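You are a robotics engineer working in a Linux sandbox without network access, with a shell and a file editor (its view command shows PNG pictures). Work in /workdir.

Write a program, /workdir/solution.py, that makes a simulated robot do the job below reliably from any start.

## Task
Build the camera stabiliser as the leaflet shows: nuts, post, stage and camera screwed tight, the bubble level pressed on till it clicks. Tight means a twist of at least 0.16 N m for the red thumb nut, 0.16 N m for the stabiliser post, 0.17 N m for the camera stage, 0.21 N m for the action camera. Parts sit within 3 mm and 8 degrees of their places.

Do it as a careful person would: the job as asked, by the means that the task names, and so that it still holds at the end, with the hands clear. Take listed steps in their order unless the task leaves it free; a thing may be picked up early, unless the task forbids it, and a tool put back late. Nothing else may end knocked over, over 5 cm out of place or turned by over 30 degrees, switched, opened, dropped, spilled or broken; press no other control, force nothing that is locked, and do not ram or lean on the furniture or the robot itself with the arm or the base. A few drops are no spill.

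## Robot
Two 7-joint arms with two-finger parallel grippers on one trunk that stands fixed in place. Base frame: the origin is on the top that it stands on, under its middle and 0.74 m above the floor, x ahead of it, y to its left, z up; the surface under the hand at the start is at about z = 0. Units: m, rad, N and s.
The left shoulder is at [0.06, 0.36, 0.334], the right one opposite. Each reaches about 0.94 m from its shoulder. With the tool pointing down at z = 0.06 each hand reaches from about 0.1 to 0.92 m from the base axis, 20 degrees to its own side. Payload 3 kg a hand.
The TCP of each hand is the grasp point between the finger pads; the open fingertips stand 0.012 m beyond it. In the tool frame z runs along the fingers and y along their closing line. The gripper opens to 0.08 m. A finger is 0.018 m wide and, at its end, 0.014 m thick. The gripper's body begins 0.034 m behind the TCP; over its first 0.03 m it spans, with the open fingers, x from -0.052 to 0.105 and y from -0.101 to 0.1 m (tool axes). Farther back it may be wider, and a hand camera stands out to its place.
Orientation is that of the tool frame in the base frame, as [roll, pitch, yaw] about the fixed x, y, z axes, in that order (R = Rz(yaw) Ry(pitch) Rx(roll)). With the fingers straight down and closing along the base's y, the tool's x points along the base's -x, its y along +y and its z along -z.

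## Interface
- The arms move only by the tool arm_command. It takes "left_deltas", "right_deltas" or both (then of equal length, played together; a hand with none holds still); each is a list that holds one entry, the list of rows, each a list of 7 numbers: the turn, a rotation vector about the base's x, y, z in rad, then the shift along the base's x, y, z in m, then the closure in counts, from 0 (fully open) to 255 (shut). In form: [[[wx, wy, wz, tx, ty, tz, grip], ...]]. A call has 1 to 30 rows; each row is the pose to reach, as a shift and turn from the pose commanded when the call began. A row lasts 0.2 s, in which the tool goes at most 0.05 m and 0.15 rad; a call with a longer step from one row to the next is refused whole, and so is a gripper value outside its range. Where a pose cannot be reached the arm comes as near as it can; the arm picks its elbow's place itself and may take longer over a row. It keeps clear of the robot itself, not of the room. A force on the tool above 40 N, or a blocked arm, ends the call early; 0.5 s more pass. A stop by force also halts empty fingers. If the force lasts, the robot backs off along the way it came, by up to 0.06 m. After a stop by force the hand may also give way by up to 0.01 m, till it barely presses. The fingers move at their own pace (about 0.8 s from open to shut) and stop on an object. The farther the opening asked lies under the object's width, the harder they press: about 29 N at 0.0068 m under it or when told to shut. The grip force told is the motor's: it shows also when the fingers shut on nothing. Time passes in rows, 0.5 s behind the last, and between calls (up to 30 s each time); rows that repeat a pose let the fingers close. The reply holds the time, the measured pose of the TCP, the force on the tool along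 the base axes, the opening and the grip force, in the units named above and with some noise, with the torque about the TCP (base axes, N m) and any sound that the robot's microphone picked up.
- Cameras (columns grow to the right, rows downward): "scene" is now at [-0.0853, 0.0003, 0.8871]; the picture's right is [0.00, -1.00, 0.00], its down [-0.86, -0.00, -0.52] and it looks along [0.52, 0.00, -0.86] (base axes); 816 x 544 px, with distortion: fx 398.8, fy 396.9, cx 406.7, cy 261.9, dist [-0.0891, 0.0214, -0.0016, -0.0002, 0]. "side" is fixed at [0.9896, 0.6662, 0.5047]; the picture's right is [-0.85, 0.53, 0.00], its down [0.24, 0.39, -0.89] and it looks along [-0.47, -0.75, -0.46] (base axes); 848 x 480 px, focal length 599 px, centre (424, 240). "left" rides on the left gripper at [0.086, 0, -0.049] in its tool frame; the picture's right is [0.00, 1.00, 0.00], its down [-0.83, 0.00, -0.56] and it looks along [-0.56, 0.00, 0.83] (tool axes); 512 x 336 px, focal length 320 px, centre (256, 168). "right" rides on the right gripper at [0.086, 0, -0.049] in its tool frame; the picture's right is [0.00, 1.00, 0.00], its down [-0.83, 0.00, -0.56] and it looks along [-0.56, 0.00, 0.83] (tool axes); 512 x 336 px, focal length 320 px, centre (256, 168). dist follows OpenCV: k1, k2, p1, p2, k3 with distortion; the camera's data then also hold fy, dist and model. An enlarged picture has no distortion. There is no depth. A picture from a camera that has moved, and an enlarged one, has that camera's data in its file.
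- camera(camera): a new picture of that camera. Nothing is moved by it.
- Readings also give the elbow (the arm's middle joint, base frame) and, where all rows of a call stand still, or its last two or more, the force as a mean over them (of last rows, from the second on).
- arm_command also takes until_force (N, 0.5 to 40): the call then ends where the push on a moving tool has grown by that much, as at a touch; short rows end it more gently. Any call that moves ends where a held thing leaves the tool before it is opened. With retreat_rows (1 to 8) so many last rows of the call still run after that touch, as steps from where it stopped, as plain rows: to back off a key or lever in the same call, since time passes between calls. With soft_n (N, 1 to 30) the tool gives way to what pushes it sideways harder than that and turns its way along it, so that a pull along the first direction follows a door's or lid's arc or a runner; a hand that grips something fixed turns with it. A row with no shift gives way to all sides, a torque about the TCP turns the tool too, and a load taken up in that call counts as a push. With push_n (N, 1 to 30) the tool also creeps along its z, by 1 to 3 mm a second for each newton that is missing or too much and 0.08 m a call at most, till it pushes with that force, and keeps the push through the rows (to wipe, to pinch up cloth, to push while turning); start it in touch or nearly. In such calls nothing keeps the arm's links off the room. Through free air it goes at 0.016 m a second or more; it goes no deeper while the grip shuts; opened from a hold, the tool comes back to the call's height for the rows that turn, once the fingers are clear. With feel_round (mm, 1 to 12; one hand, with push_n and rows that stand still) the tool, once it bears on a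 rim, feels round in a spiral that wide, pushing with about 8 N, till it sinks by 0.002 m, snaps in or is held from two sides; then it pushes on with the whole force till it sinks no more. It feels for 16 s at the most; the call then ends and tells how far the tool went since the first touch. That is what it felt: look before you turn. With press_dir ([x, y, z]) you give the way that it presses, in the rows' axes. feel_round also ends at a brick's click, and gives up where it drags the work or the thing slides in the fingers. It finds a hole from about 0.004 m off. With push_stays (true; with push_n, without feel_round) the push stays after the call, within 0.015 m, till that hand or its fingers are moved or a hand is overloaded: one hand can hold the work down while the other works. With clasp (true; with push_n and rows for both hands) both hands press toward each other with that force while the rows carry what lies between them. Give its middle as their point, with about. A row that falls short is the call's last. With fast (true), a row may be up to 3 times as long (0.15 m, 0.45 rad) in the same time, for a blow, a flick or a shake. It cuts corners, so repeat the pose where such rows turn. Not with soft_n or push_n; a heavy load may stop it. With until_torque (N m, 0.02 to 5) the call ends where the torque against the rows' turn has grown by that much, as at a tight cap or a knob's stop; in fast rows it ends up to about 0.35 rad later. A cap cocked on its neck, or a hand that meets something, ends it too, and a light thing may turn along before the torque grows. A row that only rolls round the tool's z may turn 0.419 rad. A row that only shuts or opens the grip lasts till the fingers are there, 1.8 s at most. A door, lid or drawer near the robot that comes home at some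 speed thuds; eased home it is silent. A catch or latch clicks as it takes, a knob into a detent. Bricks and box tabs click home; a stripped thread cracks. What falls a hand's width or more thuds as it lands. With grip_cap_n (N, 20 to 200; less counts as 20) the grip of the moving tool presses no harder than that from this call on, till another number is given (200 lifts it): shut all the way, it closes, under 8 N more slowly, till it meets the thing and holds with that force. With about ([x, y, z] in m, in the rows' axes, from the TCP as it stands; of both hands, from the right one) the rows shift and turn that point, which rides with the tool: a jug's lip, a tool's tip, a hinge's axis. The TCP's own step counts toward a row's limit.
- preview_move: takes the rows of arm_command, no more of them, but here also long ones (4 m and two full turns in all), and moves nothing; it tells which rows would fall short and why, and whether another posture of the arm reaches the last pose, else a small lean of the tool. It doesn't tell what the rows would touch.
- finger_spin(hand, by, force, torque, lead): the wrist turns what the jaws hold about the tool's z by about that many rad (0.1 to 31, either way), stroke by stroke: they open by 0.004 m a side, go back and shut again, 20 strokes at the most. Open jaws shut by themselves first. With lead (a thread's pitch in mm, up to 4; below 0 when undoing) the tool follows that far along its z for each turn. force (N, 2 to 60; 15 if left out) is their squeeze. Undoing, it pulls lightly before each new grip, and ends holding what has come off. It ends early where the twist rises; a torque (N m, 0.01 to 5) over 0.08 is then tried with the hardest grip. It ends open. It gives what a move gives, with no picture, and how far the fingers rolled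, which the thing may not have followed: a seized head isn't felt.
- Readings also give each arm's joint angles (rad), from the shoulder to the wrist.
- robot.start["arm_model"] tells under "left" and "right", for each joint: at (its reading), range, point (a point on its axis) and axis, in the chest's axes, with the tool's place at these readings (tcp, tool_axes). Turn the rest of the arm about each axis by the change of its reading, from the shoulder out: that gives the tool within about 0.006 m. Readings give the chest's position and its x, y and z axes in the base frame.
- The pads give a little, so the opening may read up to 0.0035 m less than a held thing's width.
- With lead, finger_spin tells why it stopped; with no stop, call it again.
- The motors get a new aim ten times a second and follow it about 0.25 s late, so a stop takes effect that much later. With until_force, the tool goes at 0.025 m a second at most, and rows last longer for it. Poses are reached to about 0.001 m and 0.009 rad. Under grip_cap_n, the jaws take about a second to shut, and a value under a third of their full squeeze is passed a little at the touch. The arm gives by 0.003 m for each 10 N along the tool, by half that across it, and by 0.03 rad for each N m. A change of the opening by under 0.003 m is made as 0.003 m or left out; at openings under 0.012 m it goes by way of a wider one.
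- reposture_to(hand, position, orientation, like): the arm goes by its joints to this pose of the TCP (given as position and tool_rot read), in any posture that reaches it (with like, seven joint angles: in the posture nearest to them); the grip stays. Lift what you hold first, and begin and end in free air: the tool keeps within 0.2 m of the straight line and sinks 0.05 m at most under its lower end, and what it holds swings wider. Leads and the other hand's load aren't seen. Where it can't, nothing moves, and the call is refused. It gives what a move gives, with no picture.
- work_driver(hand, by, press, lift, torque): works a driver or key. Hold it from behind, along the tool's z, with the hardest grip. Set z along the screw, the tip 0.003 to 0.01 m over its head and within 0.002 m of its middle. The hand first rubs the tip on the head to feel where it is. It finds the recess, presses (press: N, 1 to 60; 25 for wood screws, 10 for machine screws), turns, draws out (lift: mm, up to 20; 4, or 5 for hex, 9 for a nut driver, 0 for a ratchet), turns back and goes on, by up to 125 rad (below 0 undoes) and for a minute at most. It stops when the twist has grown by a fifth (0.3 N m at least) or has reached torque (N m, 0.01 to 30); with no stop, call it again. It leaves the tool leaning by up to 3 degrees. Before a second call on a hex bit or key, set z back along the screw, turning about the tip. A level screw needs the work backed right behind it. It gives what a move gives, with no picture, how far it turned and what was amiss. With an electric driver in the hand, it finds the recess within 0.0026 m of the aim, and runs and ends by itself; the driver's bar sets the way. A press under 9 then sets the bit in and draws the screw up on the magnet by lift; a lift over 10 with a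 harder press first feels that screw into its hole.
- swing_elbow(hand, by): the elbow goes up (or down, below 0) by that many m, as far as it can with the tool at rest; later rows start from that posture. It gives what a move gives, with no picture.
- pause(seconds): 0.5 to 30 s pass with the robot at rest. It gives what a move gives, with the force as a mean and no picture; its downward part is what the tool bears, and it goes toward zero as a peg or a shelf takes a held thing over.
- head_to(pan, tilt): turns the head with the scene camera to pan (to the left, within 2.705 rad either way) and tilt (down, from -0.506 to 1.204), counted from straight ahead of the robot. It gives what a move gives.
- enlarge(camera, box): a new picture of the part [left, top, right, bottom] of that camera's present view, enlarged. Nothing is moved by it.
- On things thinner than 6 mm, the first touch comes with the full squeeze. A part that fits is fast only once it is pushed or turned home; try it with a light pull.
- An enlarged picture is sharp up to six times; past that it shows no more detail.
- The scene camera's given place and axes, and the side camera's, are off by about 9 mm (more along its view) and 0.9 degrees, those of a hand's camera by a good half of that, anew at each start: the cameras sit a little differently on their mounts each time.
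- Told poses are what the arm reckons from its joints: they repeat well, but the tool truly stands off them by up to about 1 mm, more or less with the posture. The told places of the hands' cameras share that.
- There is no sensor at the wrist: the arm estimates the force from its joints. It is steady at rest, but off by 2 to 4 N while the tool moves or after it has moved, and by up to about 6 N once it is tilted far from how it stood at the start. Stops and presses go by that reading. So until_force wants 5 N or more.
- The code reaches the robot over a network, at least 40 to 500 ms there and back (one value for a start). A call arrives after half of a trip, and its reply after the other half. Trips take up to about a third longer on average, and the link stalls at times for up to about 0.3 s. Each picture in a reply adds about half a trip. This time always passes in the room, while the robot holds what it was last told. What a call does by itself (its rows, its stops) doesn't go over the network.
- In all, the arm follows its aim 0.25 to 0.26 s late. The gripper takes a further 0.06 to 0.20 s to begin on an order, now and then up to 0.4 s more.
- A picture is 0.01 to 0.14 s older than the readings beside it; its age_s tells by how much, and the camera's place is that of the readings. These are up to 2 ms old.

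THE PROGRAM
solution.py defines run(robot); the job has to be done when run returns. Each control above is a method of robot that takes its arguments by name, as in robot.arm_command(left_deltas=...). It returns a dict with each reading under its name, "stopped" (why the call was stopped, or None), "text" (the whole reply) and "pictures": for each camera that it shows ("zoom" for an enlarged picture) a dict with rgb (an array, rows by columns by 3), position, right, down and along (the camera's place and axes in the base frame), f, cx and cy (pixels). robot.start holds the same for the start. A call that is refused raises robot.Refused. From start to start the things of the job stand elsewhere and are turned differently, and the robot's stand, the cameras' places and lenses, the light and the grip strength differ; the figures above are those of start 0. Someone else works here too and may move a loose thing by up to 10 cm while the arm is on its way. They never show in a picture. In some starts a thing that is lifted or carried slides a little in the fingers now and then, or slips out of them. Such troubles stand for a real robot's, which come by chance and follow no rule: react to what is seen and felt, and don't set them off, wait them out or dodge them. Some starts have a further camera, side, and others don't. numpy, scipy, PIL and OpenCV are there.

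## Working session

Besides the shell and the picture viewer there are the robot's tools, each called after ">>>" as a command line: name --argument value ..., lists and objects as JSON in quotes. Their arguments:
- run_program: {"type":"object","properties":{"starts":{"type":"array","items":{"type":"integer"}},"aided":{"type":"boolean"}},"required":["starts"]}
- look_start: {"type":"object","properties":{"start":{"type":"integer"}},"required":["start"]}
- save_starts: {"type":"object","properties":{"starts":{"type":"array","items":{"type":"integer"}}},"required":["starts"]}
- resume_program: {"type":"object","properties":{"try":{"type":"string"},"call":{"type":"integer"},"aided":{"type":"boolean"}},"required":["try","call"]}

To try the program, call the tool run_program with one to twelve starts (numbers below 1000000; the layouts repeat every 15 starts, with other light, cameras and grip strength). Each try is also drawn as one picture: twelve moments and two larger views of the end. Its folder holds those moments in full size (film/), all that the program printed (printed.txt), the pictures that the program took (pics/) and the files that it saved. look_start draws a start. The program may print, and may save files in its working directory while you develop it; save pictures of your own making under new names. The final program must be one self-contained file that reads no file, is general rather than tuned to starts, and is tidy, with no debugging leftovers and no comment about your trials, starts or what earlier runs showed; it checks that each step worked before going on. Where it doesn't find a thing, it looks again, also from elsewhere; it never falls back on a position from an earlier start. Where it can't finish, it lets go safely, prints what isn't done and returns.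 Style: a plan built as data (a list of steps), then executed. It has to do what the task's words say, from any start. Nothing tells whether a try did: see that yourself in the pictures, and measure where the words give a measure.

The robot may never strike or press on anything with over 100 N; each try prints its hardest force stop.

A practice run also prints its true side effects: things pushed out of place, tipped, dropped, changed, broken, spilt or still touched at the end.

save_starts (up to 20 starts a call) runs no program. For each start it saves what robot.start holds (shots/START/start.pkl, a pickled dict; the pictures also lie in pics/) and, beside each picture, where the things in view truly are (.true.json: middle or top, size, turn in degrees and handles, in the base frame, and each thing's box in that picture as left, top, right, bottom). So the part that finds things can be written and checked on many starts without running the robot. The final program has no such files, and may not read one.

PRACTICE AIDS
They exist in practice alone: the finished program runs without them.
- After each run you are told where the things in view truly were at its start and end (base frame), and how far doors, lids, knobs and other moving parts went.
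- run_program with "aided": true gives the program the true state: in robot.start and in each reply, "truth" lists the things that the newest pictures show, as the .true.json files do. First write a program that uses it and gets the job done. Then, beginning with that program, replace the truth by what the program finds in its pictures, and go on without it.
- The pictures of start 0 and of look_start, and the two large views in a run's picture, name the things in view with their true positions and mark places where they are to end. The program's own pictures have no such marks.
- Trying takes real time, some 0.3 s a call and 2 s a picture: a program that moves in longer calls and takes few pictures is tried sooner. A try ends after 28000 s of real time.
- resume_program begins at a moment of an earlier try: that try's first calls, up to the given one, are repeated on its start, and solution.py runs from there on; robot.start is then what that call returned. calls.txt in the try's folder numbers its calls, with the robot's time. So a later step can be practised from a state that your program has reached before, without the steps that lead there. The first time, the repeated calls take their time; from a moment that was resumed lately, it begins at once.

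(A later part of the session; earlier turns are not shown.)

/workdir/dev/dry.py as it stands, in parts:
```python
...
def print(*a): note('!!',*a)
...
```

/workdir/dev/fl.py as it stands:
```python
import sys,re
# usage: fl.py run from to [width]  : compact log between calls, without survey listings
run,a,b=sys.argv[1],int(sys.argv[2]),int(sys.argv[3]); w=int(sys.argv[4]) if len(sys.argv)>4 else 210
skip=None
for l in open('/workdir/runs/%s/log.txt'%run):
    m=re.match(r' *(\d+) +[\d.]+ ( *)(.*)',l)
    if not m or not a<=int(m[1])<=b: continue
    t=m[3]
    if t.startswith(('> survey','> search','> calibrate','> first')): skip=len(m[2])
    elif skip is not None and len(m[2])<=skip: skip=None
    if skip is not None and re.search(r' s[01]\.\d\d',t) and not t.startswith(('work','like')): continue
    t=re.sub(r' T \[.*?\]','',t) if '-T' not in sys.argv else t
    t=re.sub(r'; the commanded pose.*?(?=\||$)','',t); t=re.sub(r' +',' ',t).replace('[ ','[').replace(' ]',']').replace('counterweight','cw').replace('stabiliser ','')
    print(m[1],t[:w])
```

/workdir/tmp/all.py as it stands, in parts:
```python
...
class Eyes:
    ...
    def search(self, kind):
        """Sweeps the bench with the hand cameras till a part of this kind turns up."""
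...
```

```bash
cd /workdir; python dev/fl.py 023_start39 440 580 200 | grep -v " work 0" | head -220
```

```text
440 . l n1 g67 p [488.4 96.6 196.5] yaw -45.9 tilt 0.3 F [0.9, 0.2, 0.2] gap 58.9 gf 0 el 0.64 q 
441 . l n1 g255 p [487.5 97.2 196.1] yaw -45.9 tilt 0.2 F [0.0, -0.8, -0.1] gap 46.7 gf 34 el 0.64 q 
442 . l n30 g255 torque=0.3 p [487.6 97.2 196.] yaw -81.3 tilt 0.2 F [0.0, -0.2, 2.4] gap 46.7 gf 35 el 0.64 q [0.4 0.1 0.1 2.4 -0. 0.7 -0.9] stopped in row 11: T; 
443 . l n2 g255 p [487.2 97.1 195.9] yaw -83.0 tilt 0.1 F [1.5, -2.1, 2.2] gap 46.7 gf 34 el 0.64 q 
444 . l n1 g67 p [487.9 97.1 196.] yaw -83.5 tilt 0.1 F [1.3, 0.4, 2.2] gap 58.9 gf 0 el 0.64 q 
444 twist 0.17
445 . l n1 g67 p [487.8 97.1 196.] yaw -83.6 tilt 0.1 F [1.2, 0.4, 2.1] gap 58.9 gf 0 el 0.64 q 
446 . l n1 g255 p [487.4 97. 196.] yaw -83.6 tilt 0.1 F [1.3, 1.0, 2.3] gap 46.7 gf 34 el 0.64 q 
447 . l n2 g255 p [487.8 97.1 196.] yaw -85.9 tilt 0.1 F [3.2, 0.7, 1.9] gap 46.7 gf 35 el 0.64 q 
448 . l n1 g67 p [487.8 97.2 196.] yaw -86.4 tilt 0.1 F [3.6, 1.0, 2.4] gap 58.9 gf 0 el 0.64 q 
448 twist 0.33
449 . l n1 g67 p [487.8 97.1 196.] yaw -86.4 tilt 0.1 F [3.6, 1.0, 2.4] gap 58.9 gf 0 el 0.64 q 
450 . l n1 g255 p [487.4 97.1 195.9] yaw -86.4 tilt 0.1 F [2.9, 0.8, 2.3] gap 46.7 gf 35 el 0.64 q 
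451 . l n2 g255 p [488.6 97.7 196.] yaw -88.7 tilt 0.1 F [1.9, 1.0, 1.0] gap 46.7 gf 34 el 0.64 q 
452 . l n1 g67 p [488.1 97.5 196.] yaw -89.2 tilt 0.1 F [-1.0, 0.7, 2.9] gap 58.9 gf 0 el 0.64 q 
452 twist 0.24
452 felt True
453 . l n1 g29 p [488.1 97.5 195.9] yaw -89.2 tilt 0.1 F [-1.0, 0.7, 3.0] gap 70.7 gf 0 el 0.64 q 
454 . l n3 g29 p [487.9 96.8 251.2] yaw -89.2 tilt 0.1 F [1.4, -0.1, 0.8] gap 70.7 gf 0 el 0.65 q 
454 > sight left camera stage
455 . l n13 g0 p [475. 95.9 295.] yaw 0.1 tilt 0.1 F [0.2, 0.6, -0.2] gap 79.8 gf 0 el 0.66 q [0.4 -0.1 0.2 2.3 0. 0.9 0.5] 
456 height 1.3 True camera stage [488.2 98.4 180.8] yaw 103.5 tilt 0.0 s0.82 | err [-0.8 1.4 1.8] true yaw 67.0 tilt 0 foot foot [488.4 98.5 12.] yaw 103.5 tilt 0.0 s0.00 | err [-0.6 1.5 -0.1] true yaw -7
456 === STEP 6 screw on the camera wall 2265
456 > fetch 
456 > examine left action camera
457 . l n7 g0 p [463.3 252.8 174.2] yaw 0.0 tilt 0.2 F [-0.1, 0.5, 1.6] gap 79.8 gf 0 el 0.66 q 
459 . l n13 g0 p [505.9 274.5 141.2] yaw -90.3 tilt 0.4 F [1.6, 0.5, 3.1] gap 79.8 gf 0 el 0.64 q [0.2 0.1 0. 2.5 0. 0.5 -1.4] 
460 action camera [495.7 269. 36.8] yaw 37.0 tilt 92.0 s0.72 | err [4.1 -4.5 0.6] true yaw -143.0 tilt 88
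460 cpu examine 10
460 > restage left action camera
460 > grip left action camera 
461 . l n9 g70 p [537.3 269.9 84.3] yaw -142.7 tilt 19.9 F [1.4, 1.4, 4.3] gap 57.8 gf 0 el 0.60 q [0. 0.4 0.1 2.2 0.2 0.8 -2.6] 
462 likeness grip 0.72 action camera [495.4 268.9 36.6] yaw 37.5 tilt 92.0 s0.72 | err [3.9 -4.5 0.5] true yaw -143.0 tilt 88
463 . l n1 g70 p [534. 269.2 74.5] yaw -142.6 tilt 19.8 F [2.7, -1.4, 3.1] gap 57.8 gf 0 el 0.59 q 
464 . l n5 g70 _force=8 p [520.9 260.6 32.6] yaw -142.6 tilt 19.8 F [1.5, -1.2, 3.4] gap 57.8 gf 0 el 0.58 q 
465 . l n1 g255 p [521.1 260.7 32.7] yaw -142.1 tilt 20.1 F [2.2, 0.8, 3.4] gap 44.1 gf 35 el 0.58 q 
465 grasp [521.3 260.8 32.8] yaw 37.4 tilt 159.9 gap 58 margin 18 cost 0.21 load [-15.7 -22. 2.5] yaw 0.0 tilt 90.3
465 > lift left action camera
466 likeness measure_load 0.08 action camera [495.5 269.7 38.7] yaw 37.4 tilt 92.4 s0.72 | err [3.7 -3.9 2.4] true yaw -142.0 tilt 88
466 FAILED the action camera does not lie in the fingers as it should
466 FAILED the action camera does not lie in the fingers as it should
466 FAILED the action camera does not lie in the fingers as it should
466 cpu fetch 11
466 > free_hands
467 . l n27 g255 p [521. 260.7 297.6] yaw -142.1 tilt 20.1 F [3.1, 0.1, 2.5] gap 44.1 gf 35 el 0.65 q [-0. -0. 0.1 2.2 0.2 1.3 -2.5] 
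467 > lay_down left
468 . l n13 g255 p [507.7 280.9 73.9] yaw -52.6 tilt 5.6 F [1.0, 2.6, 0.8] gap 44.1 gf 35 el 0.62 q [0.1 0.3 0. 2.5 -0.2 0.5 -0.6] 
469 . l n4 g255 _force=8 p [508. 281.5 45.9] yaw -52.6 tilt 5.7 F [2.0, 1.5, -0.5] gap 44.1 gf 35 el 0.60 q stopped in row 4: F was asked
470 . l n1 g76 p [508. 281.4 45.9] yaw -52.7 tilt 5.7 F [2.1, 1.9, 0.9] gap 55.9 gf 0 el 0.60 q 
471 . l n3 g76 p [511.6 277.3 100.5] yaw -52.7 tilt 5.7 F [2.6, 0.8, 0.4] gap 55.9 gf 0 el 0.63 q 
471 > survey
472 . l n7 g76 p [511.5 277.6 380.2] yaw -52.7 tilt 5.6 F [3.2, -0.5, 0.6] gap 55.9 gf 0 el 0.66 q 
473 . l repo n1 g0 p [359.5 620.2 359.7] yaw 34.6 tilt 0.1 F [2.6, 0.6, 1.9] gap 55.9 gf 0 el 0.65 q 
475 cpu survey 10
475 === STEP 6 screw on the camera wall 2358
475 > fetch 
475 > examine left action camera
476 . l n11 g0 p [468.4 272.8 173.6] yaw -0.0 tilt 0.2 F [1.6, 1.8, 2.9] gap 80.2 gf 0 el 0.66 q [0.1 -0.1 0.1 2.7 0. 0.6 0.2] 
478 . l n13 g0 p [512.2 293.5 140.4] yaw -90.2 tilt 0.1 F [1.5, 0.8, 3.5] gap 80.2 gf 0 el 0.64 q [0.1 0.1 0.1 2.5 -0. 0.5 -1.4] 
479 action camera [528.6 291.4 35.1] yaw -44.6 tilt 90.0 s0.76 | err [0.4 1.9 -0.1] true yaw -45.0 tilt 90
479 cpu examine 10
479 > restage left action camera
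479 > grip left action camera 
480 . l n19 g19 p [485.4 264.7 88.5] yaw 49.7 tilt 23.4 F [1.2, 1.0, 1.3] gap 74.1 gf 0 el 0.61 q [1.2 0.4 -1. 2.7 -0.7 -0.2 1.8] 
481 likeness grip 0.49 action camera [528.9 292. 35.5] yaw -44.0 tilt 90.0 s0.76 | err [1. 2.4 0.2] true yaw -45.0 tilt 90
482 . l n1 g19 p [490.6 265.3 79.8] yaw 50.1 tilt 23.5 F [1.4, -1.3, 3.9] gap 74.1 gf 0 el 0.60 q 
483 . l n5 g19 _force=8 p [507.1 270.4 37.8] yaw 50.1 tilt 23.4 F [1.1, 0.9, 3.5] gap 74.1 gf 0 el 0.56 q 
484 . l n1 g255 p [506.9 270.1 37.8] yaw 50.4 tilt 23.4 F [1.6, 1.3, 2.8] gap 60.0 gf 35 el 0.56 q 
484 grasp [506.3 269.7 37.8] yaw -130.0 tilt 156.3 gap 74 margin 18 cost 0.52 load [-28.4 -0. 12.8] yaw -90.2 tilt 109.9
484 > lift left action camera
485 likeness measure_load 0.18 action camera [527.9 292. 36.8] yaw -44.3 tilt 90.0 s0.76 | err [-0.1 1.5 1.6] true yaw -45.0 tilt 90
486 . l n3 g255 p [507.2 270. 58.4] yaw 50.4 tilt 23.4 F [0.2, 1.2, 0.4] gap 60.0 gf 35 el 0.58 q 
487 . l n2 g255 p [506.6 270.1 93.3] yaw 50.4 tilt 23.4 F [1.2, 0.5, -0.8] gap 60.0 gf 35 el 0.61 q 
487 illusion [1. 0. -1.3] [0. 0.1 0.] known [-28.4 0.5 12.8] yaw -90.2 tilt 109.9
488 likeness measure_load 0.40 action camera [528.7 291.9 90.6] yaw -45.4 tilt 87.7 s0.76 | err [0.1 1.8 1.4] true yaw -45.0 tilt 90
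488 > lay_down left
489 . l n14 g255 p [525.2 271.3 79.3] yaw -2.4 tilt 65.0 F [2.3, -0.6, 3.4] gap 60.0 gf 34 el 0.47 q [0.1 0.9 0. 1.5 0.1 1.9 0.1] 
490 . l n4 g255 _force=8 p [525.9 271.3 44.6] yaw -2.3 tilt 64.8 F [2.6, -0.6, 1.5] gap 60.0 gf 35 el 0.45 q 
491 . l n1 g25 p [525.7 271.3 44.4] yaw -2.3 tilt 64.9 F [2.6, -0.6, 2.7] gap 71.8 gf 0 el 0.45 q 
492 . l n3 g25 p [575.4 267.5 68.4] yaw -2.3 tilt 64.7 F [2.4, 0.0, 2.2] gap 71.8 gf 0 el 0.41 q 
492 > examine left action camera
493 . l n10 g0 p [476.5 270.6 179.] yaw -0.2 tilt 0.0 F [2.3, 1.6, 1.5] gap 80.2 gf 0 el 0.66 q [0.2 -0.1 0. 2.6 0. 0.6 0.2] 
495 . l n13 g0 p [523.4 293.2 146.1] yaw -90.3 tilt 0.5 F [1.3, -0.4, 1.9] gap 80.2 gf 0 el 0.64 q [0.2 0.1 -0. 2.5 -0. 0.5 -1.4] 
496 action camera [525.5 272. 12.2] yaw -92.3 tilt 0.0 s0.58 | err [-0.8 1.1 -0.6] true yaw -93.0 tilt 0
496 cpu examine 10
496 > grip left action camera 
497 . l n12 g19 p [525.6 271.8 97.6] yaw -2.3 tilt 0.2 F [1.4, 0.9, 3.0] gap 74.1 gf 0 el 0.62 q [0.3 0.2 -0.1 2.5 0.1 0.4 0.1] 
498 likeness grip 0.44 action camera [526.1 271.8 12.3] yaw -91.0 tilt 0.0 s0.58 | err [-0.2 0.9 -0.6] true yaw -93.0 tilt 0
499 . l n1 g19 p [526.2 271.6 87.4] yaw -1.3 tilt 0.2 F [2.5, 0.3, 4.3] gap 74.1 gf 0 el 0.62 q 
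500 . l n5 g19 _force=8 p [526.4 271.5 42.4] yaw -1.4 tilt 0.2 F [2.7, -0.9, 4.0] gap 74.1 gf 0 el 0.59 q 
501 . l n1 g255 p [526.3 271.5 42.4] yaw -1.4 tilt 0.2 F [2.8, -0.8, 3.7] gap 60.0 gf 35 el 0.59 q 
501 grasp [525.5 272. 42.2] yaw 177.7 tilt 180.0 gap 74 margin 18 cost 0.00 load [0.2 0. 30.1] yaw -90.4 tilt 179.8
501 > lift left action camera
502 likeness measure_load 0.25 action camera [524.5 272.5 13.1] yaw -90.4 tilt 4.0 s0.58 | err [0.8 0.8 0.4] true yaw -93.0 tilt 0
503 . l n3 g255 p [526.7 271.6 62.3] yaw -1.4 tilt 0.2 F [-0.6, 2.3, 0.0] gap 60.0 gf 35 el 0.60 q 
504 . l n2 g255 p [526.3 272. 97.8] yaw -1.4 tilt 0.2 F [1.5, 0.5, -1.3] gap 60.0 gf 34 el 0.62 q 
504 illusion [0.3 0. -1.] [0. 3.6 0.] known [0.2 1. 30.1] yaw -91.1 tilt 178.6
504 cpu fetch 21
505 . l n24 g255 p [488.4 98.2 282.6] yaw -167.7 tilt 1.1 F [1.2, 2.6, 1.0] gap 60.0 gf 35 el 0.65 q [0.5 -0.1 0.1 2.3 -0. 0.9 -2.4] 
505 > thread_on left 
505 > line_up left 
506 likeness measure_load 0.22 action camera [489.2 99.9 252.6] yaw 104.1 tilt 3.2 s0.58 | err [-1. 1.6 -0.1] true yaw 101.0 tilt 1
506 tip [488.1 98.5 207.5] home [487.9 98.5 231.6] yaw 12.3 tilt 178.1 load [-0.1 1. 30.1] yaw -91.9 tilt 178.1 foot [488.2 98.5 12.] yaw 103.6 tilt 0.0
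507 . l n5 g255 p [488.3 98.3 241.3] yaw -167.7 tilt 1.6 F [0.4, 1.7, 2.0] gap 60.0 gf 35 el 0.65 q 
508 . l n4 g255 p [488.3 98.4 240.8] yaw -167.7 tilt 1.6 F [1.4, 3.1, 0.2] gap 60.0 gf 35 el 0.65 q 
509 . l n2 g255 _force=8 p [488.7 98.2 236.9] yaw -167.7 tilt 1.4 F [-0.7, 1.1, 1.9] gap 60.0 gf 35 el 0.65 q stopped in row 2: F was asked
510 . l n5 g255 p [487.7 98.6 283.9] yaw -167.7 tilt 2.0 F [1.1, -1.1, -1.8] gap 60.0 gf 34 el 0.66 q 
510 > line_up left 
511 likeness measure_load 0.26 action camera [488.4 99.7 253.5] yaw 104.9 tilt 2.2 s0.58 | err [-1.3 1.4 0.8] true yaw 102.0 tilt 1
512 . l n1 g255 p [485. 103. 283.6] yaw -167.7 tilt 3.1 F [1.4, 0.3, 0.8] gap 60.0 gf 34 el 0.66 q 
513 likeness measure_load 0.23 action camera [485.5 104.6 254.5] yaw 106.5 tilt 1.4 s0.58 | err [-0.4 0.9 1.7] true yaw 102.0 tilt 2
514 . l n1 g255 p [485.3 103.5 283.5] yaw -168.0 tilt 5.7 F [1.7, 1.3, 0.7] gap 60.0 gf 34 el 0.66 q 
515 likeness measure_load 0.26 action camera [487.1 105.2 254.3] yaw 106.4 tilt 3.8 s0.58 | err [-0.3 1.6 1.6] true yaw 102.0 tilt 5
516 . l n1 g255 p [484.4 103. 283.6] yaw -167.9 tilt 5.5 F [2.4, 1.2, 1.2] gap 60.0 gf 34 el 0.66 q 
516 tip [485.4 102.6 207.5] home [484.3 103. 231.3] yaw 12.0 tilt 174.4 load [-1.9 1. 29.7] yaw -94.4 tilt 174.4 foot [485.5 102.5 12.] yaw 103.3 tilt 0.0
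517 . l n5 g255 p [484.4 103.4 240.9] yaw -168.0 tilt 5.4 F [0.2, 0.3, -0.3] gap 60.0 gf 34 el 0.65 q 
518 . l n2 g255 _force=8 p [484.8 103. 238.9] yaw -168.0 tilt 5.5 F [1.9, -0.3, 3.6] gap 60.0 gf 34 el 0.65 q stopped in row 2: F was asked
519 . l n3 g255 push_n=8 _round=4 p [487.7 103.8 237.7] yaw -168.8 tilt 5.7 F [6.7, -4.1, 7.7] gap 60.0 gf 34 el 0.65 q the left tool went since the first touch: [0.0028, 0.0009, -0.001]
520 . l n2 g255 _force=8 p [487.7 103.8 237.7] yaw -168.8 tilt 5.4 F [4.4, -3.4, 0.8] gap 60.0 gf 35 el 0.65 q stopped in row 2: F was asked
521 . l n5 g255 p [485.5 105.7 282.1] yaw -168.4 tilt 5.1 F [0.7, 1.0, -8.1] gap 60.0 gf 34 el 0.66 q 
521 > line_up left 
522 likeness measure_load 0.28 action camera [486.5 107.2 252.6] yaw 105.9 tilt 1.6 s0.58 | err [-0.8 1.6 1.8] true yaw 102.0 tilt 2
522 FAILED the work is not where it was
522 FAILED the work is not where it was
522 > free_hands
523 . l n2 g255 p [485.7 105.9 298.3] yaw -168.4 tilt 5.0 F [-0.2, 1.3, -9.5] gap 60.0 gf 34 el 0.66 q 
523 > lay_down left
524 . l n10 g255 p [461.3 19. 246.8] yaw -167.8 tilt 6.9 F [4.0, 2.4, -3.9] gap 60.0 gf 34 el 0.65 q [0.5 0. 0.2 2.3 -0.1 0.7 -2.1] stops so far: 1, the hardest at 47 N | stopped in row 5: the force on th
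524 FAILED the arm was held up on its way
525 . l n25 g255 _force=8 p [460.6 18.4 241.] yaw -167.9 tilt 6.9 F [2.6, 1.1, -4.9] gap 60.0 gf 34 el 0.65 q [0.5 0. 0.2 2.3 -0.1 0.7 -2.1] stops so far: 1, the hardest at 47 N | stopped in row 2: F was 
526 . l n1 g25 p [460.7 18.8 240.9] yaw -167.8 tilt 6.9 F [1.5, 1.3, 1.0] gap 72.2 gf 1 el 0.65 q stops so far: 1, the hardest at 47 N
527 . l n3 g25 p [453.8 17.2 295.6] yaw -167.9 tilt 6.9 F [2.1, -0.6, 0.5] gap 71.8 gf 0 el 0.65 q stops so far: 1, the hardest at 47 N
527 > survey
528 . l n3 g25 p [453.7 17.3 380.6] yaw -167.9 tilt 6.9 F [3.3, 1.3, 2.4] gap 71.8 gf 0 el 0.66 q stops so far: 1, the hardest at 47 N
529 . l repo n1 g0 p [359.4 619.9 359.8] yaw 34.4 tilt 0.1 F [1.5, -0.1, 3.2] gap 71.8 gf 0 el 0.65 q stops so far: 1, the hardest at 47 N
532 cpu survey 16
532 === STEP 6 screw on the camera wall 2645
532 > fetch 
532 > examine left action camera
533 . l n16 g0 p [626.8 70. 184.7] yaw -0.3 tilt 0.5 F [3.0, 3.3, 3.8] gap 80.2 gf 0 el 0.58 q [0.2 0.4 0.3 1.9 -0.1 0.9 0.6] stops so far: 1, the hardest at 47 N
534 FAILED the action camera is not where it was seen
534 FAILED the action camera is not where it was seen
534 > free_hands
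535 . l n1 g0 p [626.4 70.8 184.9] yaw 0.1 tilt 0.2 F [2.1, 2.0, 2.7] gap 80.2 gf 0 el 0.58 q stops so far: 1, the hardest at 47 N
536 . l n3 g0 p [626. 70.6 240.3] yaw 0.2 tilt 0.1 F [2.0, 1.6, 0.3] gap 80.2 gf 0 el 0.60 q stops so far: 1, the hardest at 47 N
536 > survey
537 . l n4 g0 p [626.4 70.7 379.5] yaw 0.2 tilt 0.1 F [0.9, -1.6, -1.6] gap 80.2 gf 0 el 0.62 q stops so far: 1, the hardest at 47 N
538 . l repo n1 g0 p [360.9 620. 359.8] yaw 34.5 tilt 0.1 F [3.5, 0.8, 2.0] gap 80.2 gf 0 el 0.65 q stops so far: 1, the hardest at 47 N
541 cpu survey 15
541 === STEP 6 screw on the camera wall 2703
541 > fetch 
541 > examine left action camera
542 . l n16 g0 p [644.1 61.1 172.3] yaw -0.1 tilt 0.1 F [2.2, 1.6, 0.7] gap 80.2 gf 0 el 0.57 q [0.3 0.5 0.2 1.8 -0.1 0.9 0.6] stops so far: 1, the hardest at 47 N
543 FAILED the action camera is not where it was seen
543 FAILED the action camera is not where it was seen
543 > free_hands
544 . l n1 g0 p [644.2 61.2 172.3] yaw -0.1 tilt 0.1 F [2.2, 1.8, 0.5] gap 80.2 gf 0 el 0.57 q stops so far: 1, the hardest at 47 N
545 . l n3 g0 p [644. 61.4 227.2] yaw -0.1 tilt 0.1 F [0.7, 0.8, 0.4] gap 80.2 gf 0 el 0.59 q stops so far: 1, the hardest at 47 N
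545 > survey
546 . l n5 g0 p [639. 63.8 380.8] yaw -0.1 tilt 0.2 F [2.4, 0.9, 1.2] gap 80.2 gf 0 el 0.61 q stops so far: 1, the hardest at 47 N
547 . l repo n1 g0 p [359.7 620.5 360.1] yaw 34.4 tilt 0.1 F [4.2, -0.9, 2.0] gap 80.2 gf 0 el 0.65 q stops so far: 1, the hardest at 47 N
550 cpu survey 18
550 === STEP 6 screw on the camera wall 2768
550 > fetch 
550 > examine left action camera
551 . l n17 g0 p [611. 65.7 197.9] yaw 2.3 tilt 0.6 F [1.9, 0.8, 2.2] gap 80.2 gf 0 el 0.59 q [0.2 0.4 0.3 1.9 -0.1 0.9 0.6] stops so far: 2, the hardest at 54 N | stopped in row 17: the force on the tool
551 FAILED the arm was held up on its way
551 FAILED the arm was held up on its way
551 > free_hands
552 . l n1 g0 p [611.3 65.3 198.3] yaw 2.4 tilt 0.4 F [0.9, 0.4, 2.1] gap 80.2 gf 0 el 0.59 q stops so far: 2, the hardest at 54 N
553 . l n3 g0 p [611.3 64.9 253.1] yaw 2.4 tilt 0.4 F [1.0, -0.5, 0.6] gap 80.2 gf 0 el 0.61 q stops so far: 2, the hardest at 54 N
553 > survey
554 . l n4 g0 p [611.4 65.6 379.7] yaw 2.4 tilt 0.4 F [2.0, 1.1, 0.9] gap 80.2 gf 0 el 0.63 q stops so far: 2, the hardest at 54 N
555 . l repo n1 g0 p [359.1 619.9 359.7] yaw 34.4 tilt 0.0 F [3.3, 0.7, 3.2] gap 80.2 gf 0 el 0.65 q stops so far: 2, the hardest at 54 N
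558 cpu survey 18
558 === STEP 6 screw on the camera wall 2814
558 > fetch 
558 > examine left action camera
559 . l n16 g0 p [616.4 55.6 197.] yaw 1.3 tilt 0.8 F [-0.5, 0.8, 3.5] gap 80.2 gf 0 el 0.59 q [0.3 0.4 0.3 1.9 -0.1 0.9 0.6] stops so far: 3, the hardest at 64 N | stopped in row 16: the force on the too
559 FAILED the arm was held up on its way
559 FAILED the arm was held up on its way
559 > free_hands
560 . l n1 g0 p [616.4 56.6 197.] yaw 1.4 tilt 0.6 F [0.7, -0.1, 3.0] gap 80.2 gf 0 el 0.59 q stops so far: 3, the hardest at 64 N
561 . l n3 g0 p [617.3 56.4 251.7] yaw 1.4 tilt 0.6 F [1.6, -0.7, 1.1] gap 80.2 gf 0 el 0.60 q stops so far: 3, the hardest at 64 N
561 > survey
562 . l n4 g0 p [617.3 55.9 380.9] yaw 1.3 tilt 0.6 F [0.2, -0.6, 0.9] gap 80.2 gf 0 el 0.62 q stops so far: 3, the hardest at 64 N
563 . l repo n1 g0 p [359.3 620.3 359.8] yaw 34.5 tilt 0.4 F [2.0, 1.5, 1.3] gap 80.2 gf 0 el 0.65 q stops so far: 3, the hardest at 64 N
566 cpu survey 19
566 === STEP 6 screw on the camera wall 2858
566 > fetch 
566 > examine left action camera
567 . l n16 g0 p [625.3 24.8 184.1] yaw -0.3 tilt 0.2 F [1.0, 1.8, 1.4] gap 80.2 gf 0 el 0.57 q [0.3 0.5 0.3 1.8 -0.2 0.9 0.6] stops so far: 3, the hardest at 64 N
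568 FAILED the action camera is not where it was seen
568 FAILED the action camera is not where it was seen
568 > free_hands
569 . l n1 g0 p [625.8 24.7 184.2] yaw -0.2 tilt 0.4 F [0.0, 0.1, 1.0] gap 80.2 gf 0 el 0.57 q stops so far: 3, the hardest at 64 N
570 . l n3 g0 p [625.5 24.5 239.4] yaw -0.1 tilt 0.4 F [0.0, -0.5, 0.7] gap 80.2 gf 0 el 0.59 q stops so far: 3, the hardest at 64 N
570 > survey
571 . l n4 g0 p [618.8 28.6 380.5] yaw -0.1 tilt 0.4 F [1.0, 0.0, 0.9] gap 80.2 gf 0 el 0.61 q stops so far: 3, the hardest at 64 N
572 . l repo n1 g0 p [361. 619.8 360.2] yaw 34.4 tilt 0.1 F [1.3, 0.3, 2.9] gap 80.2 gf 0 el 0.65 q stops so far: 3, the hardest at 64 N
575 cpu survey 17
575 === STEP 6 screw on the camera wall 2919
575 > fetch 
575 > examine left action camera
576 . l n17 g0 p [592.2 -10.2 184.1] yaw 0.1 tilt 0.2 F [2.6, 1.3, 0.6] gap 80.2 gf 0 el 0.58 q [0.3 0.5 0.3 1.8 -0.2 0.9 0.7] stops so far: 3, the hardest at 64 N
577 FAILED the action camera is not where it was seen
577 FAILED the action camera is not where it was seen
577 > free_hands
578 . l n1 g0 p [591.1 -10.1 184.4] yaw 0.1 tilt 0.2 F [2.9, 1.2, 2.5] gap 80.2 gf 0 el 0.58 q stops so far: 3, the hardest at 64 N
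579 . l n3 g0 p [590.7 -9.8 239.3] yaw 0.1 tilt 0.2 F [2.9, -0.3, -0.2] gap 80.2 gf 0 el 0.59 q stops so far: 3, the hardest at 64 N
580 . l n4 g0 p [590.7 -10.2 381.] yaw 0.1 tilt 0.1 F [1.4, -0.9, 1.7] gap 80.2 gf 0 el 0.61 q stops so far: 3, the hardest at 64 N
```

```bash
cd /workdir; ls runs/023_start39 | tr '\n' ' '; cat dev/mont.py; cat tmp/ill.py
```

```text
calls.txt film film.png log.txt pics printed.txt solution.py state01.txt state02.txt state03.txt state04.txt state05.txt state06.txt v0009_1_first_survey.jpg v0009_2_first_survey.jpg v0009_3_first_survey.jpg v0025_4_calibrate.jpg v0025_5_calibrate.jpg v0025_6_calibrate.jpg v0041_7_calibrate.jpg v0041_8_calibrate.jpg v0041_9_calibrate.jpg v0046_10_examine.jpg v0046_11_examine.jpg v0052_12_grip.jpg v0055_13_lift.jpg v0057_14_line_up.jpg v0063_15_sight.jpg v0067_16_examine.jpg v0067_17_examine.jpg v0072_18_grip.jpg v0075_19_lift.jpg v0077_20_line_up.jpg v0083_21_line_up.jpg v0083_22_line_up.jpg v0092_23_sight.jpg v0098_24_examine.jpg v0098_25_examine.jpg v0103_26_grip.jpg v0106_27_lift.jpg v0114_28_line_up.jpg v0114_29_line_up.jpg v0114_30_line_up.jpg v0119_31_line_up.jpg v0130_32_line_up.jpg v0130_33_line_up.jpg v0130_34_line_up.jpg v0143_35_line_up.jpg v0143_36_line_up.jpg v0143_37_line_up.jpg v0159_38_survey.jpg v0159_39_survey.jpg v0163_40_examine.jpg v0163_41_examine.jpg v0168_42_grip.jpg v0171_43_lift.jpg v0176_44_line_up.jpg v0176_45_line_up.jpg v0181_46_line_up.jpg v0193_47_line_up.jpg v0193_48_line_up.jpg v0193_49_line_up.jpg v0206_50_line_up.jpg v0206_51_line_up.jpg v0206_52_line_up.jpg v0222_53_survey.jpg v0222_54_survey.jpg v0226_55_examine.jpg v0226_56_examine.jpg v0231_57_grip.jpg v0234_58_lift.jpg v0241_59_line_up.jpg v0241_60_line_up.jpg v0241_61_line_up.jpg v0247_62_line_up.jpg v0258_63_line_up.jpg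 v0258_64_line_up.jpg v0258_65_line_up.jpg v0372_66_sight.jpg v0376_67_examine.jpg v0376_68_examine.jpg v0381_69_grip.jpg v0384_70_lift.jpg v0389_71_restage.jpg v0393_72_examine.jpg v0393_73_examine.jpg v0398_74_grip.jpg v0401_75_lift.jpg v0404_76_line_up.jpg v0408_77_line_up.jpg v0456_78_sight.jpg v0460_79_examine.jpg v0460_80_examine.jpg v0465_81_grip.jpg v0466_82_failed_lift.jpg v0475_83_survey.jpg v0475_84_survey.jpg v0479_85_examine.jpg v0479_86_examine.jpg v0484_87_grip.jpg v0487_88_lift.jpg v0492_89_restage.jpg v0496_90_examine.jpg v0496_91_examine.jpg v0501_92_grip.jpg v0504_93_lift.jpg v0506_94_line_up.jpg v0516_95_line_up.jpg v0516_96_line_up.jpg v0516_97_line_up.jpg v0522_98_failed_line_up.jpg v0532_100_survey.jpg v0532_101_survey.jpg v0532_99_survey.jpg v0534_102_failed_examine.jpg v0541_103_survey.jpg v0541_104_survey.jpg v0541_105_survey.jpg v0543_106_failed_examine.jpg v0550_107_survey.jpg v0550_108_survey.jpg v0550_109_survey.jpg v0558_110_survey.jpg v0558_111_survey.jpg v0558_112_survey.jpg v0566_113_survey.jpg v0566_114_survey.jpg v0566_115_survey.jpg v0568_116_failed_examine.jpg v0575_117_survey.jpg v0575_118_survey.jpg v0575_119_survey.jpg v0577_120_failed_examine.jpg import sys,cv2,numpy as np,glob
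# usage: mont.py out cols scale files...
out=sys.argv[1]; cols=int(sys.argv[2]); sc=float(sys.argv[3]); fs=sys.argv[4:]
ims=[cv2.imread(f) for f in fs]
h,w=ims[0].shape[:2]; h=int(h*sc); w=int(w*sc)
T=[]
for f,im in zip(fs,ims):
    im=cv2.resize(im,(w,h),interpolation=cv2.INTER_AREA if sc<1 else cv2.INTER_CUBIC)
    cv2.putText(im,f.split('/')[-1][:-4],(3,12),0,0.4,(0,255,255),1); T.append(im)
while len(T)%cols: T.append(np.zeros_like(T[0]))
cv2.imwrite(out,np.vstack([np.hstack(T[i:i+cols]) for i in range(0,len(T),cols)]))
import re,glob,sys
for f in sorted(glob.glob('runs/02[013-9]_*/log.txt')+glob.glob('runs/03*_*/log.txt')):
    cur=None
    for l in open(f):
        if 'STEP' in l: step=l.split('STEP')[1].split('wall')[0].split()[-1]
        if ' illusion' in l: ill=re.sub(r' +',' ',l.split('illusion')[1].split('known')[0])
        if '> thread_on' in l: cur=[l.split()[0],step,ill,0,0]
        if cur and '> line_up' in l: cur[3]+=1
        if cur and '_round' in l: cur[4]+=1
        if cur and re.search('FAILED|> turn_t|> sight|> push_to',l):
            if step in sys.argv[1:] or (len(sys.argv)==1 and cur[3]>1): print(f[5:-8],*cur,'FAIL'*('FAILED' in l))
            cur=None
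```

```bash
cd /workdir; R=runs/023_start39; python dev/mont.py tmp/m.jpg 3 1 $R/v0466_82_failed_lift.jpg $R/v0504_93_lift.jpg $R/v0506_94_line_up.jpg $R/v0516_95_line_up.jpg $R/v0516_97_line_up.jpg $R/v0522_98_failed_line_up.jpg runs/023_start35/v0171_43_lift.jpg runs/023_start35/v0176_44_line_up.jpg $R/v0532_100_survey.jpg
```

```text
(no output)
```

View /workdir/tmp/m.jpg

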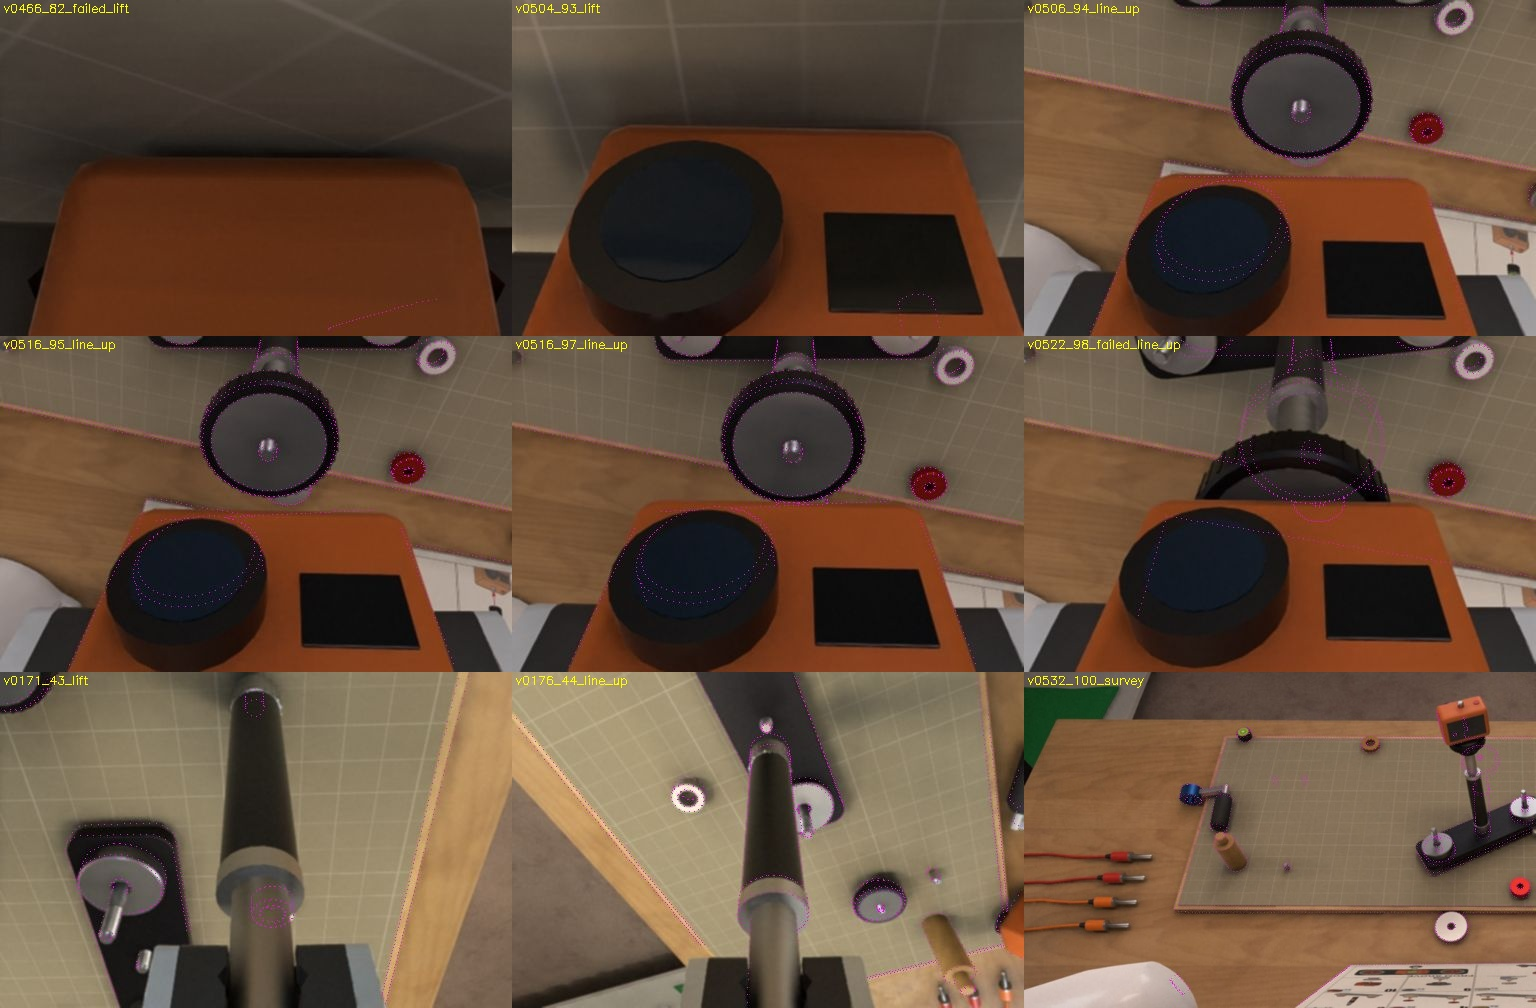

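```bash
cd /workdir; cat > tmp/ill2.py <<'E'
import re,glob,sys
rows=[]
for f in sorted(glob.glob('runs/02[013-9]_*/log.txt')+glob.glob('runs/03*_*/log.txt')):
    cur=None; ill=None
    for l in open(f):
        if 'STEP' in l: step=l.split('STEP')[1].split('wall')[0].split()[-1]
        if ' illusion' in l: ill=[float(x) for x in re.findall(r'-?\d+\.\d*',l.split('illusion')[1].split('known')[0])]
        if '> thread_on' in l and ill: cur=[f[5:-8],l.split()[0],step,ill,0,0]
        if cur and '> line_up' in l: cur[4]+=1
        if cur and '_round' in l: cur[5]+=1
        if cur and re.search('FAILED|> turn_t|> sight|> push_to',l):
            rows.append(cur+['FAILED' in l]); cur=None
import collections
by=collections.defaultdict(list)
for r in rows: by[r[2]].append(r)
for k,v in by.items():
    print(k,len(v),'first try',sum(r[4]==1 for r in v))
    print('  ',' '.join('%.1f/%.1f/%.1f%s'%(r[3][0],r[3][2],r[3][4],'' if r[4]==1 else '*%d'%r[4]) for r in sorted(v,key=lambda r:r[3][0])))
E
python tmp/ill2.py; cat dev/dims.py | head -40; cat dev/off.py; cat dev/load.py
```

```text
counterweight 72 first try 69
   -0.5/-2.3/0.2 -0.4/-1.4/-0.0 -0.3/-0.9/-0.2 -0.3/-1.0/-0.1 -0.3/-1.6/0.1 -0.2/-0.6/-0.2 -0.2/-1.3/1.0*2 -0.1/-1.0/0.2 -0.1/-2.0/-0.4 -0.1/-1.0/-0.1 -0.1/-2.0/0.2 -0.0/-1.2/0.1 0.0/-1.4/0.0 -0.0/-0.9/-0.0 0.0/-1.0/0.1 -0.0/-0.8/-0.1 -0.0/-0.9/-0.2 0.0/-2.5/-0.2 -0.0/-1.2/0.3 0.1/-1.5/0.0 0.1/-1.4/0.2 0.1/-1.3/-0.1 0.1/-0.7/-0.3 0.2/-0.8/0.0 0.2/-1.0/-0.0 0.2/-1.5/0.1 0.2/-1.1/0.3 0.3/-0.7/-0.0 0.4/-1.5/-0.0 0.4/-0.1/0.0 0.4/-1.6/0.3 0.4/-1.6/0.0 0.5/-1.5/-0.0 0.5/-0.9/0.1 0.5/-1.0/0.2 0.5/-1.0/-0.2 0.6/-1.8/-0.0 0.6/-1.1/-0.1 0.6/-0.9/0.0 0.6/-1.1/-0.2 0.7/-1.6/0.0 0.7/-1.5/0.0 0.8/-1.6/-0.1 0.8/-0.7/-0.2 0.9/-2.6/-0.0 1.0/-1.7/0.1 1.0/-3.0/0.1 1.0/-1.6/-0.1 1.0/-0.8/1.4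 1.0/-1.1/0.0 1.1/-1.3/0.2 1.1/-0.9/-0.1 1.2/-1.4/0.1 1.2/-1.4/-0.0 1.2/-1.6/0.2 1.2/-1.1/-0.1 1.3/-1.5/0.0 1.3/-1.6/-0.1 1.3/-1.5/0.1 1.3/-1.2/-0.1 1.4/-1.6/0.1 1.4/-0.8/0.1 1.5/-1.3/-0.4 1.5/-1.5/-0.3 1.6/-1.3/0.1 1.6/-1.7/-0.1 1.7/-2.5/-0.1*2 1.8/-1.1/0.0*2 1.9/-1.9/-0.0 1.9/-1.9/-0.2 1.9/-1.9/-0.4 2.1/-1.9/-0.1
nut 16 first try 8
   -0.5/-0.8/-0.5*2 0.2/-1.5/-0.2 0.4/-1.2/0.3*2 0.6/-0.9/-0.3 0.6/-1.9/-0.0 0.8/-1.6/-0.1 0.9/-1.7/-0.3 0.9/-1.3/-0.1 1.0/-2.0/-0.3*2 1.1/-1.6/-0.3*2 1.2/-1.3/-0.2*2 1.3/-0.9/0.7*2 1.6/-1.5/0.1 1.6/-1.8/-0.9 1.8/-1.9/-0.8*2 1.8/-1.7/-0.3*2
post 20 first try 4
   -1.3/-1.3/-1.3*4 -1.0/-1.5/-1.2*2 -0.7/-1.2/-1.4*4 -0.6/-1.3/-1.3*4 -0.4/-1.2/-1.4*3 -0.4/-1.0/-1.3*4 -0.3/-0.9/-1.5 -0.3/-0.9/-1.1*4 -0.3/-1.4/-1.3*3 -0.3/-1.6/-1.2*3 -0.2/-1.0/-1.2*4 -0.1/-2.0/-1.1*4 0.2/-1.3/-1.3*4 0.6/-0.9/-1.5 0.7/-1.5/-1.2*4 0.8/-0.8/-1.1 1.0/-1.1/-1.2*4 1.4/-1.3/-1.4*3 1.7/-1.8/-1.2 2.1/-1.1/-1.3*3
ring 4 first try 4
   -0.4/-1.5/0.1 -0.3/-0.6/1.8 0.4/-1.5/0.1 0.5/-0.8/0.4
handle 12 first try 12
   0.4/-1.7/0.1 0.6/-0.7/0.8 0.7/-2.6/-0.0 0.8/-1.3/0.4 1.0/-2.5/0.5 1.4/-1.2/0.6 1.5/-2.9/0.1 1.6/-1.9/0.1 1.7/-0.9/1.2 1.9/-1.8/0.2 2.2/-1.9/0.6 2.3/-1.8/0.2
collar 1 first try 1
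   0.7/-1.5/0.3
stage 9 first try 5
   -0.3/-1.0/-0.0*2 -0.2/-0.5/0.2 0.1/0.1/-0.1*2 0.4/-1.0/-0.3 0.6/-0.6/0.0 1.0/-0.9/0.2*2 1.1/-1.2/-0.1 1.7/-1.2/-0.3*2 1.7/-0.2/-0.3
camera 8 first try 4
   -0.2/-1.2/0.4*2 0.3/-1.0/3.6*3 0.5/-0.1/0.1 1.3/-1.2/0.1 1.4/-0.8/0.9 1.4/-0.3/0.9*2 1.9/-2.4/-0.8 2.2/-0.9/1.4*3
level 6 first try 5
   0.2/-1.6/0.7 0.4/-0.7/0.0 0.6/-0.3/2.9 1.3/0.1/2.7 1.4/-0.0/-0.8*2 1.9/-1.2/0.1
import sys,pickle; sys.path.insert(0,'dev')
from geo import *
from cal2 import foot,descend
def load(run,side):
    log=pickle.load(open(f'runs/{run}/log.pkl','rb'))
    V=[View(l[4]) for l in log if l[0] in('cal','foot') and l[1]==side]
    T,q=fit(foot(),Pose([0.495,0,0.012],turn(Z*np.pi/2)),V,[12,10,8,5,3,2,1,1],free=(0,1,2,5),mount=True,step=2*MM)
    fx=V[0].told.inv()@V[0].pose
    out={}
    for l in log:
        if l[0]!='L' and l[1]==side: out.setdefault(l[0],[]).append(View(l[4],fx))
    return out
A=load('005_start0','right'); B=load('006_start10','left')
RX=turn(X*np.pi/2); RY=turn(Y*np.pi/2)
def disc(r,h,hole,ch,hch): return [Tube(r,0,h,hole,ch,hch)]
def nut(r=13,b=4,rb=8,hole=4,ch=.7): return [Tube(r,b,14,hole,ch,.5),Tube(rb,0,b,hole,.5,.5,rims=(1,0))]
def level(r=11,g=9,ch=1): return [Tube(r,0,14,0,ch),Tube(g,13,14,rims=(0,1))]
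def stage(r=24,rb=14,b=12,top=22,g=20.5,s=3.1): return [Tube(r,b,top,0,1),Tube(rb,0,b,rims=(1,0)),Tube(g,top-1,top,rims=(0,1)),Tube(s,top,28,0,.8)]
def post(sh=120,sp=156,rs=7,rt=3.9,rf=10,ch=1.5,sl=6): return [Tube(11,0,14),Tube(rf,14,sh-sl,rims=(0,0)),Tube(11,sh-sl,sh,0,.5),Tube(rs,sh,sp,0,ch,rims=(0,1)),Tube(rt,sp,165,0,1,rims=(0,1))]
def peg(r=14,h=62,rp=7,top=78): return [Tube(r,0,h),Tube(rp,h,top,0,1)]
def camera(hy=15,h=44,r=4,pin=3.5,top=51,sx=24,sz=15,sc=22,lr=13,py=0,so=.4,hole=3.3,lx=8): return [Pillow((30,hy,h/2),r,(0,0,h/2)),Tube(pin,h,top,0,.6,at=(0,py,0)),Slab(sx,sz,0,.4,.2,at=(0,hy+so,sc),R=RX,rims=(1,0)),Tube(lr,0,41-2*hy-so,0,1,at=(lx,-hy,h/2),R=RX),Tube(hole,0,.1,at=(0,py,0),rims=(1,0))]
def handle(r=16,h=20,hole=7.5,L=55,rg=13,g0=-60,g1=-3,az=11,aw=4,rr=4,rt=16,ch=3):
    return [Tube(r,0,h,hole,.7,.5),Slab(aw,(L-r)/2,az-aw,az+aw,.3,at=(0,-(L+r)/2,0)),Tube(rr,g1,rt,at=(0,-L,0)),Tube(rg,g0,g1,0,ch,at=(0,-L,0))]
def lying(c,yaw,R,mid): 
    R=turn(Z*np.deg2rad(yaw))@R; return Pose(np.array(c)-R@np.array(mid)*MM,R)
I=np.eye(3)
jobs={
 'large':(disc,dict(r=22,h=10,hole=4.6,ch=1,hch=1),A['part'][6:8],Pose([.411,-.161,.012])),
 'small':(disc,dict(r=17,h=9,hole=4.6,ch=1,hch=1),A['part'][4:6],Pose([.495,-.149,.012])),
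 'ring':(disc,dict(r=14,h=8,hole=7.5,ch=.5,hch=.5),A['part'][8:10],lying([.671,-.051,.012],0,turn(Y*.7),(0,0,4))),
 'collar':(disc,dict(r=12,h=11,hole=7.5,ch=.5,hch=.5),B['collar'],lying([.671,.098,.013],0,turn(Y*.87),(0,0,5.5))),
 'nut':(nut,dict(r=13,b=4,rb=8,hole=4,ch=.7),A['part'][2:4],lying([.331,-.241,.013],0,turn(-Y*1.57),(0,0,7))),
 'level':(level,dict(r=11,g=9,ch=1),B['level'],Pose([.631,.054,.012])),
 'stage':(stage,dict(r=24,rb=14,b=12,top=22,g=20.5,s=3.1),B['stage'],Pose([.389,.094,.012])),
 'post':(post,dict(sh=116,sp=155.5,rs=7,rt=3.9,rf=10.25,ch=1.75,sl=8),B['post']+B['postall'],Pose([.41,.2,.012])),
 'peg':(peg,dict(r=14,h=62,rp=7,top=78),B['peg']+B['postb'],Pose([.41,.276,.012])),
 'camera':(camera,dict(hy=16,h=44,r=5,pin=3.9,top=51,py=0,so=.5,hole=3.3,lr=13,lx=8),B['camera'],lying([.601,.302,.032],-51,RX,(0,-5.5,25.5))),
 'handle':(handle,dict(L=55,rg=13,g0=-60,g1=-3,az=12,aw=4,rr=4,rt=17,ch=3),B['handle'],lying([.568,.166,.026],-7,turn(-Y*np.pi/2)@turn(Z*np.pi),(0,-26,-20))),
}
if __name__=='__main__':
exec(open('/workdir/dev/load.py').read())
KINDS={k.name:k for k in (*PARTS,FOOT,PEG,PIN,MAT,LEAFLET)}
class Fake:
    class Refused(Exception): pass
def ik(arm,q,pose,n=30):
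    q=np.array(q,float)
    for p in line(arm.chain.forward(q)[0],pose,.02,.05):
        for _ in range(3):
            tool,points,axes=arm.chain.forward(q); J=np.vstack([np.cross(axes,tool.p-points).T,axes.T])
            Ji=J.T@np.linalg.inv(J@J.T+1e-6*np.eye(6)); q=q+Ji@np.r_[p.p-tool.p,turn_vector(p.R@tool.R.T)]+(np.eye(7)-Ji@J)@(-.01*q*[1,0,1,0,1,0,0])*(_==0)
    return q
def at_berth(a):
    a.q=ik(a,REST_POSTURE,a.berth); a.pose=a.aim=a.berth; a.gap=.08
def load(f):
    st=eval(open(f).read()); r=Fake(); r.start=st['start']
    for p in r.start['pictures'].values(): p['rgb']=np.zeros(p['rgb'],'u1')
    job=Job(r,PLAN); b=job.bench; T=lambda ts:[Thing(KINDS[n],Pose(p,R),s) for n,p,R,s in ts]
    b.mat,=T(st['mat']); b.fixtures,b.built,b.loose=T(st['fixtures']),T(st['built']),T(st['loose']); job.to_do=job.to_do[-st['left']:]
    for a in job.arms: at_berth(a)
    return job
import glob,os,pickle,sys,time
os.environ['OMP_NUM_THREADS']=os.environ['OPENBLAS_NUM_THREADS']='1'
exec(compile(''.join(open(f).read() for f in sorted(glob.glob('/workdir/src/[a-z]_*.py'))),'/workdir/tmp/all.py','exec'))
open('/workdir/tmp/all.py','w').write(''.join(open(f).read() for f in sorted(glob.glob('/workdir/src/[a-z]_*.py'))))
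np.set_printoptions(precision=3,suppress=True,linewidth=200); cv2.setNumThreads(1)
def draw(view,things,scale=1,label=True,others=()):
    im=cv2.resize(view.rgb[...,::-1].clip(0,255).astype('u1'),None,fx=scale,fy=scale,interpolation=cv2.INTER_CUBIC)
    for t in things:
        P,T=t.outline(view.eye,max(2.5*view.scale(t.centre)/scale,.5*MM)); P=P[view.in_sight(P,[o for o in (*things,*others) if o is not t])]
        for u in (view.project(P)+.5)*scale-.5: cv2.circle(im,(int(round(u[0])),int(round(u[1]))),0,(255,0,255),-1)
        u=view.project(t.centre)*scale
        if label and abs(u).max()<1e4: cv2.putText(im,'%s %.2f'%(t.kind.name[:5],t.score),(int(u[0])+15,int(u[1])-12),0,.4,(255,255,0),1)
    return im
def tile(ims,cols):
    ims=list(ims); h=max(i.shape[0] for i in ims); w=max(i.shape[1] for i in ims)
    ims=[np.pad(i,((0,h-i.shape[0]),(0,w-i.shape[1]),(0,0))) for i in ims]
    while len(ims)%cols: ims.append(np.zeros_like(ims[0]))
    return np.vstack([np.hstack(ims[i:i+cols]) for i in range(0,len(ims),cols)])
import json
def pics(run):
    out=[]
    for f in sorted(glob.glob(run+'/pics/*.json'),key=lambda f:int(os.path.basename(f).split('_')[0])):
        d=json.load(open(f))
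        if 'position' in d: d['file']=f[:-5]+'.png'; out.append(d)
    return out
def view_of(d,mount=Pose(),col=MAT_COLOUR*255):
    return View({**d,'rgb':cv2.imread(d['file'])[...,::-1]},mount,np.array(col))
```

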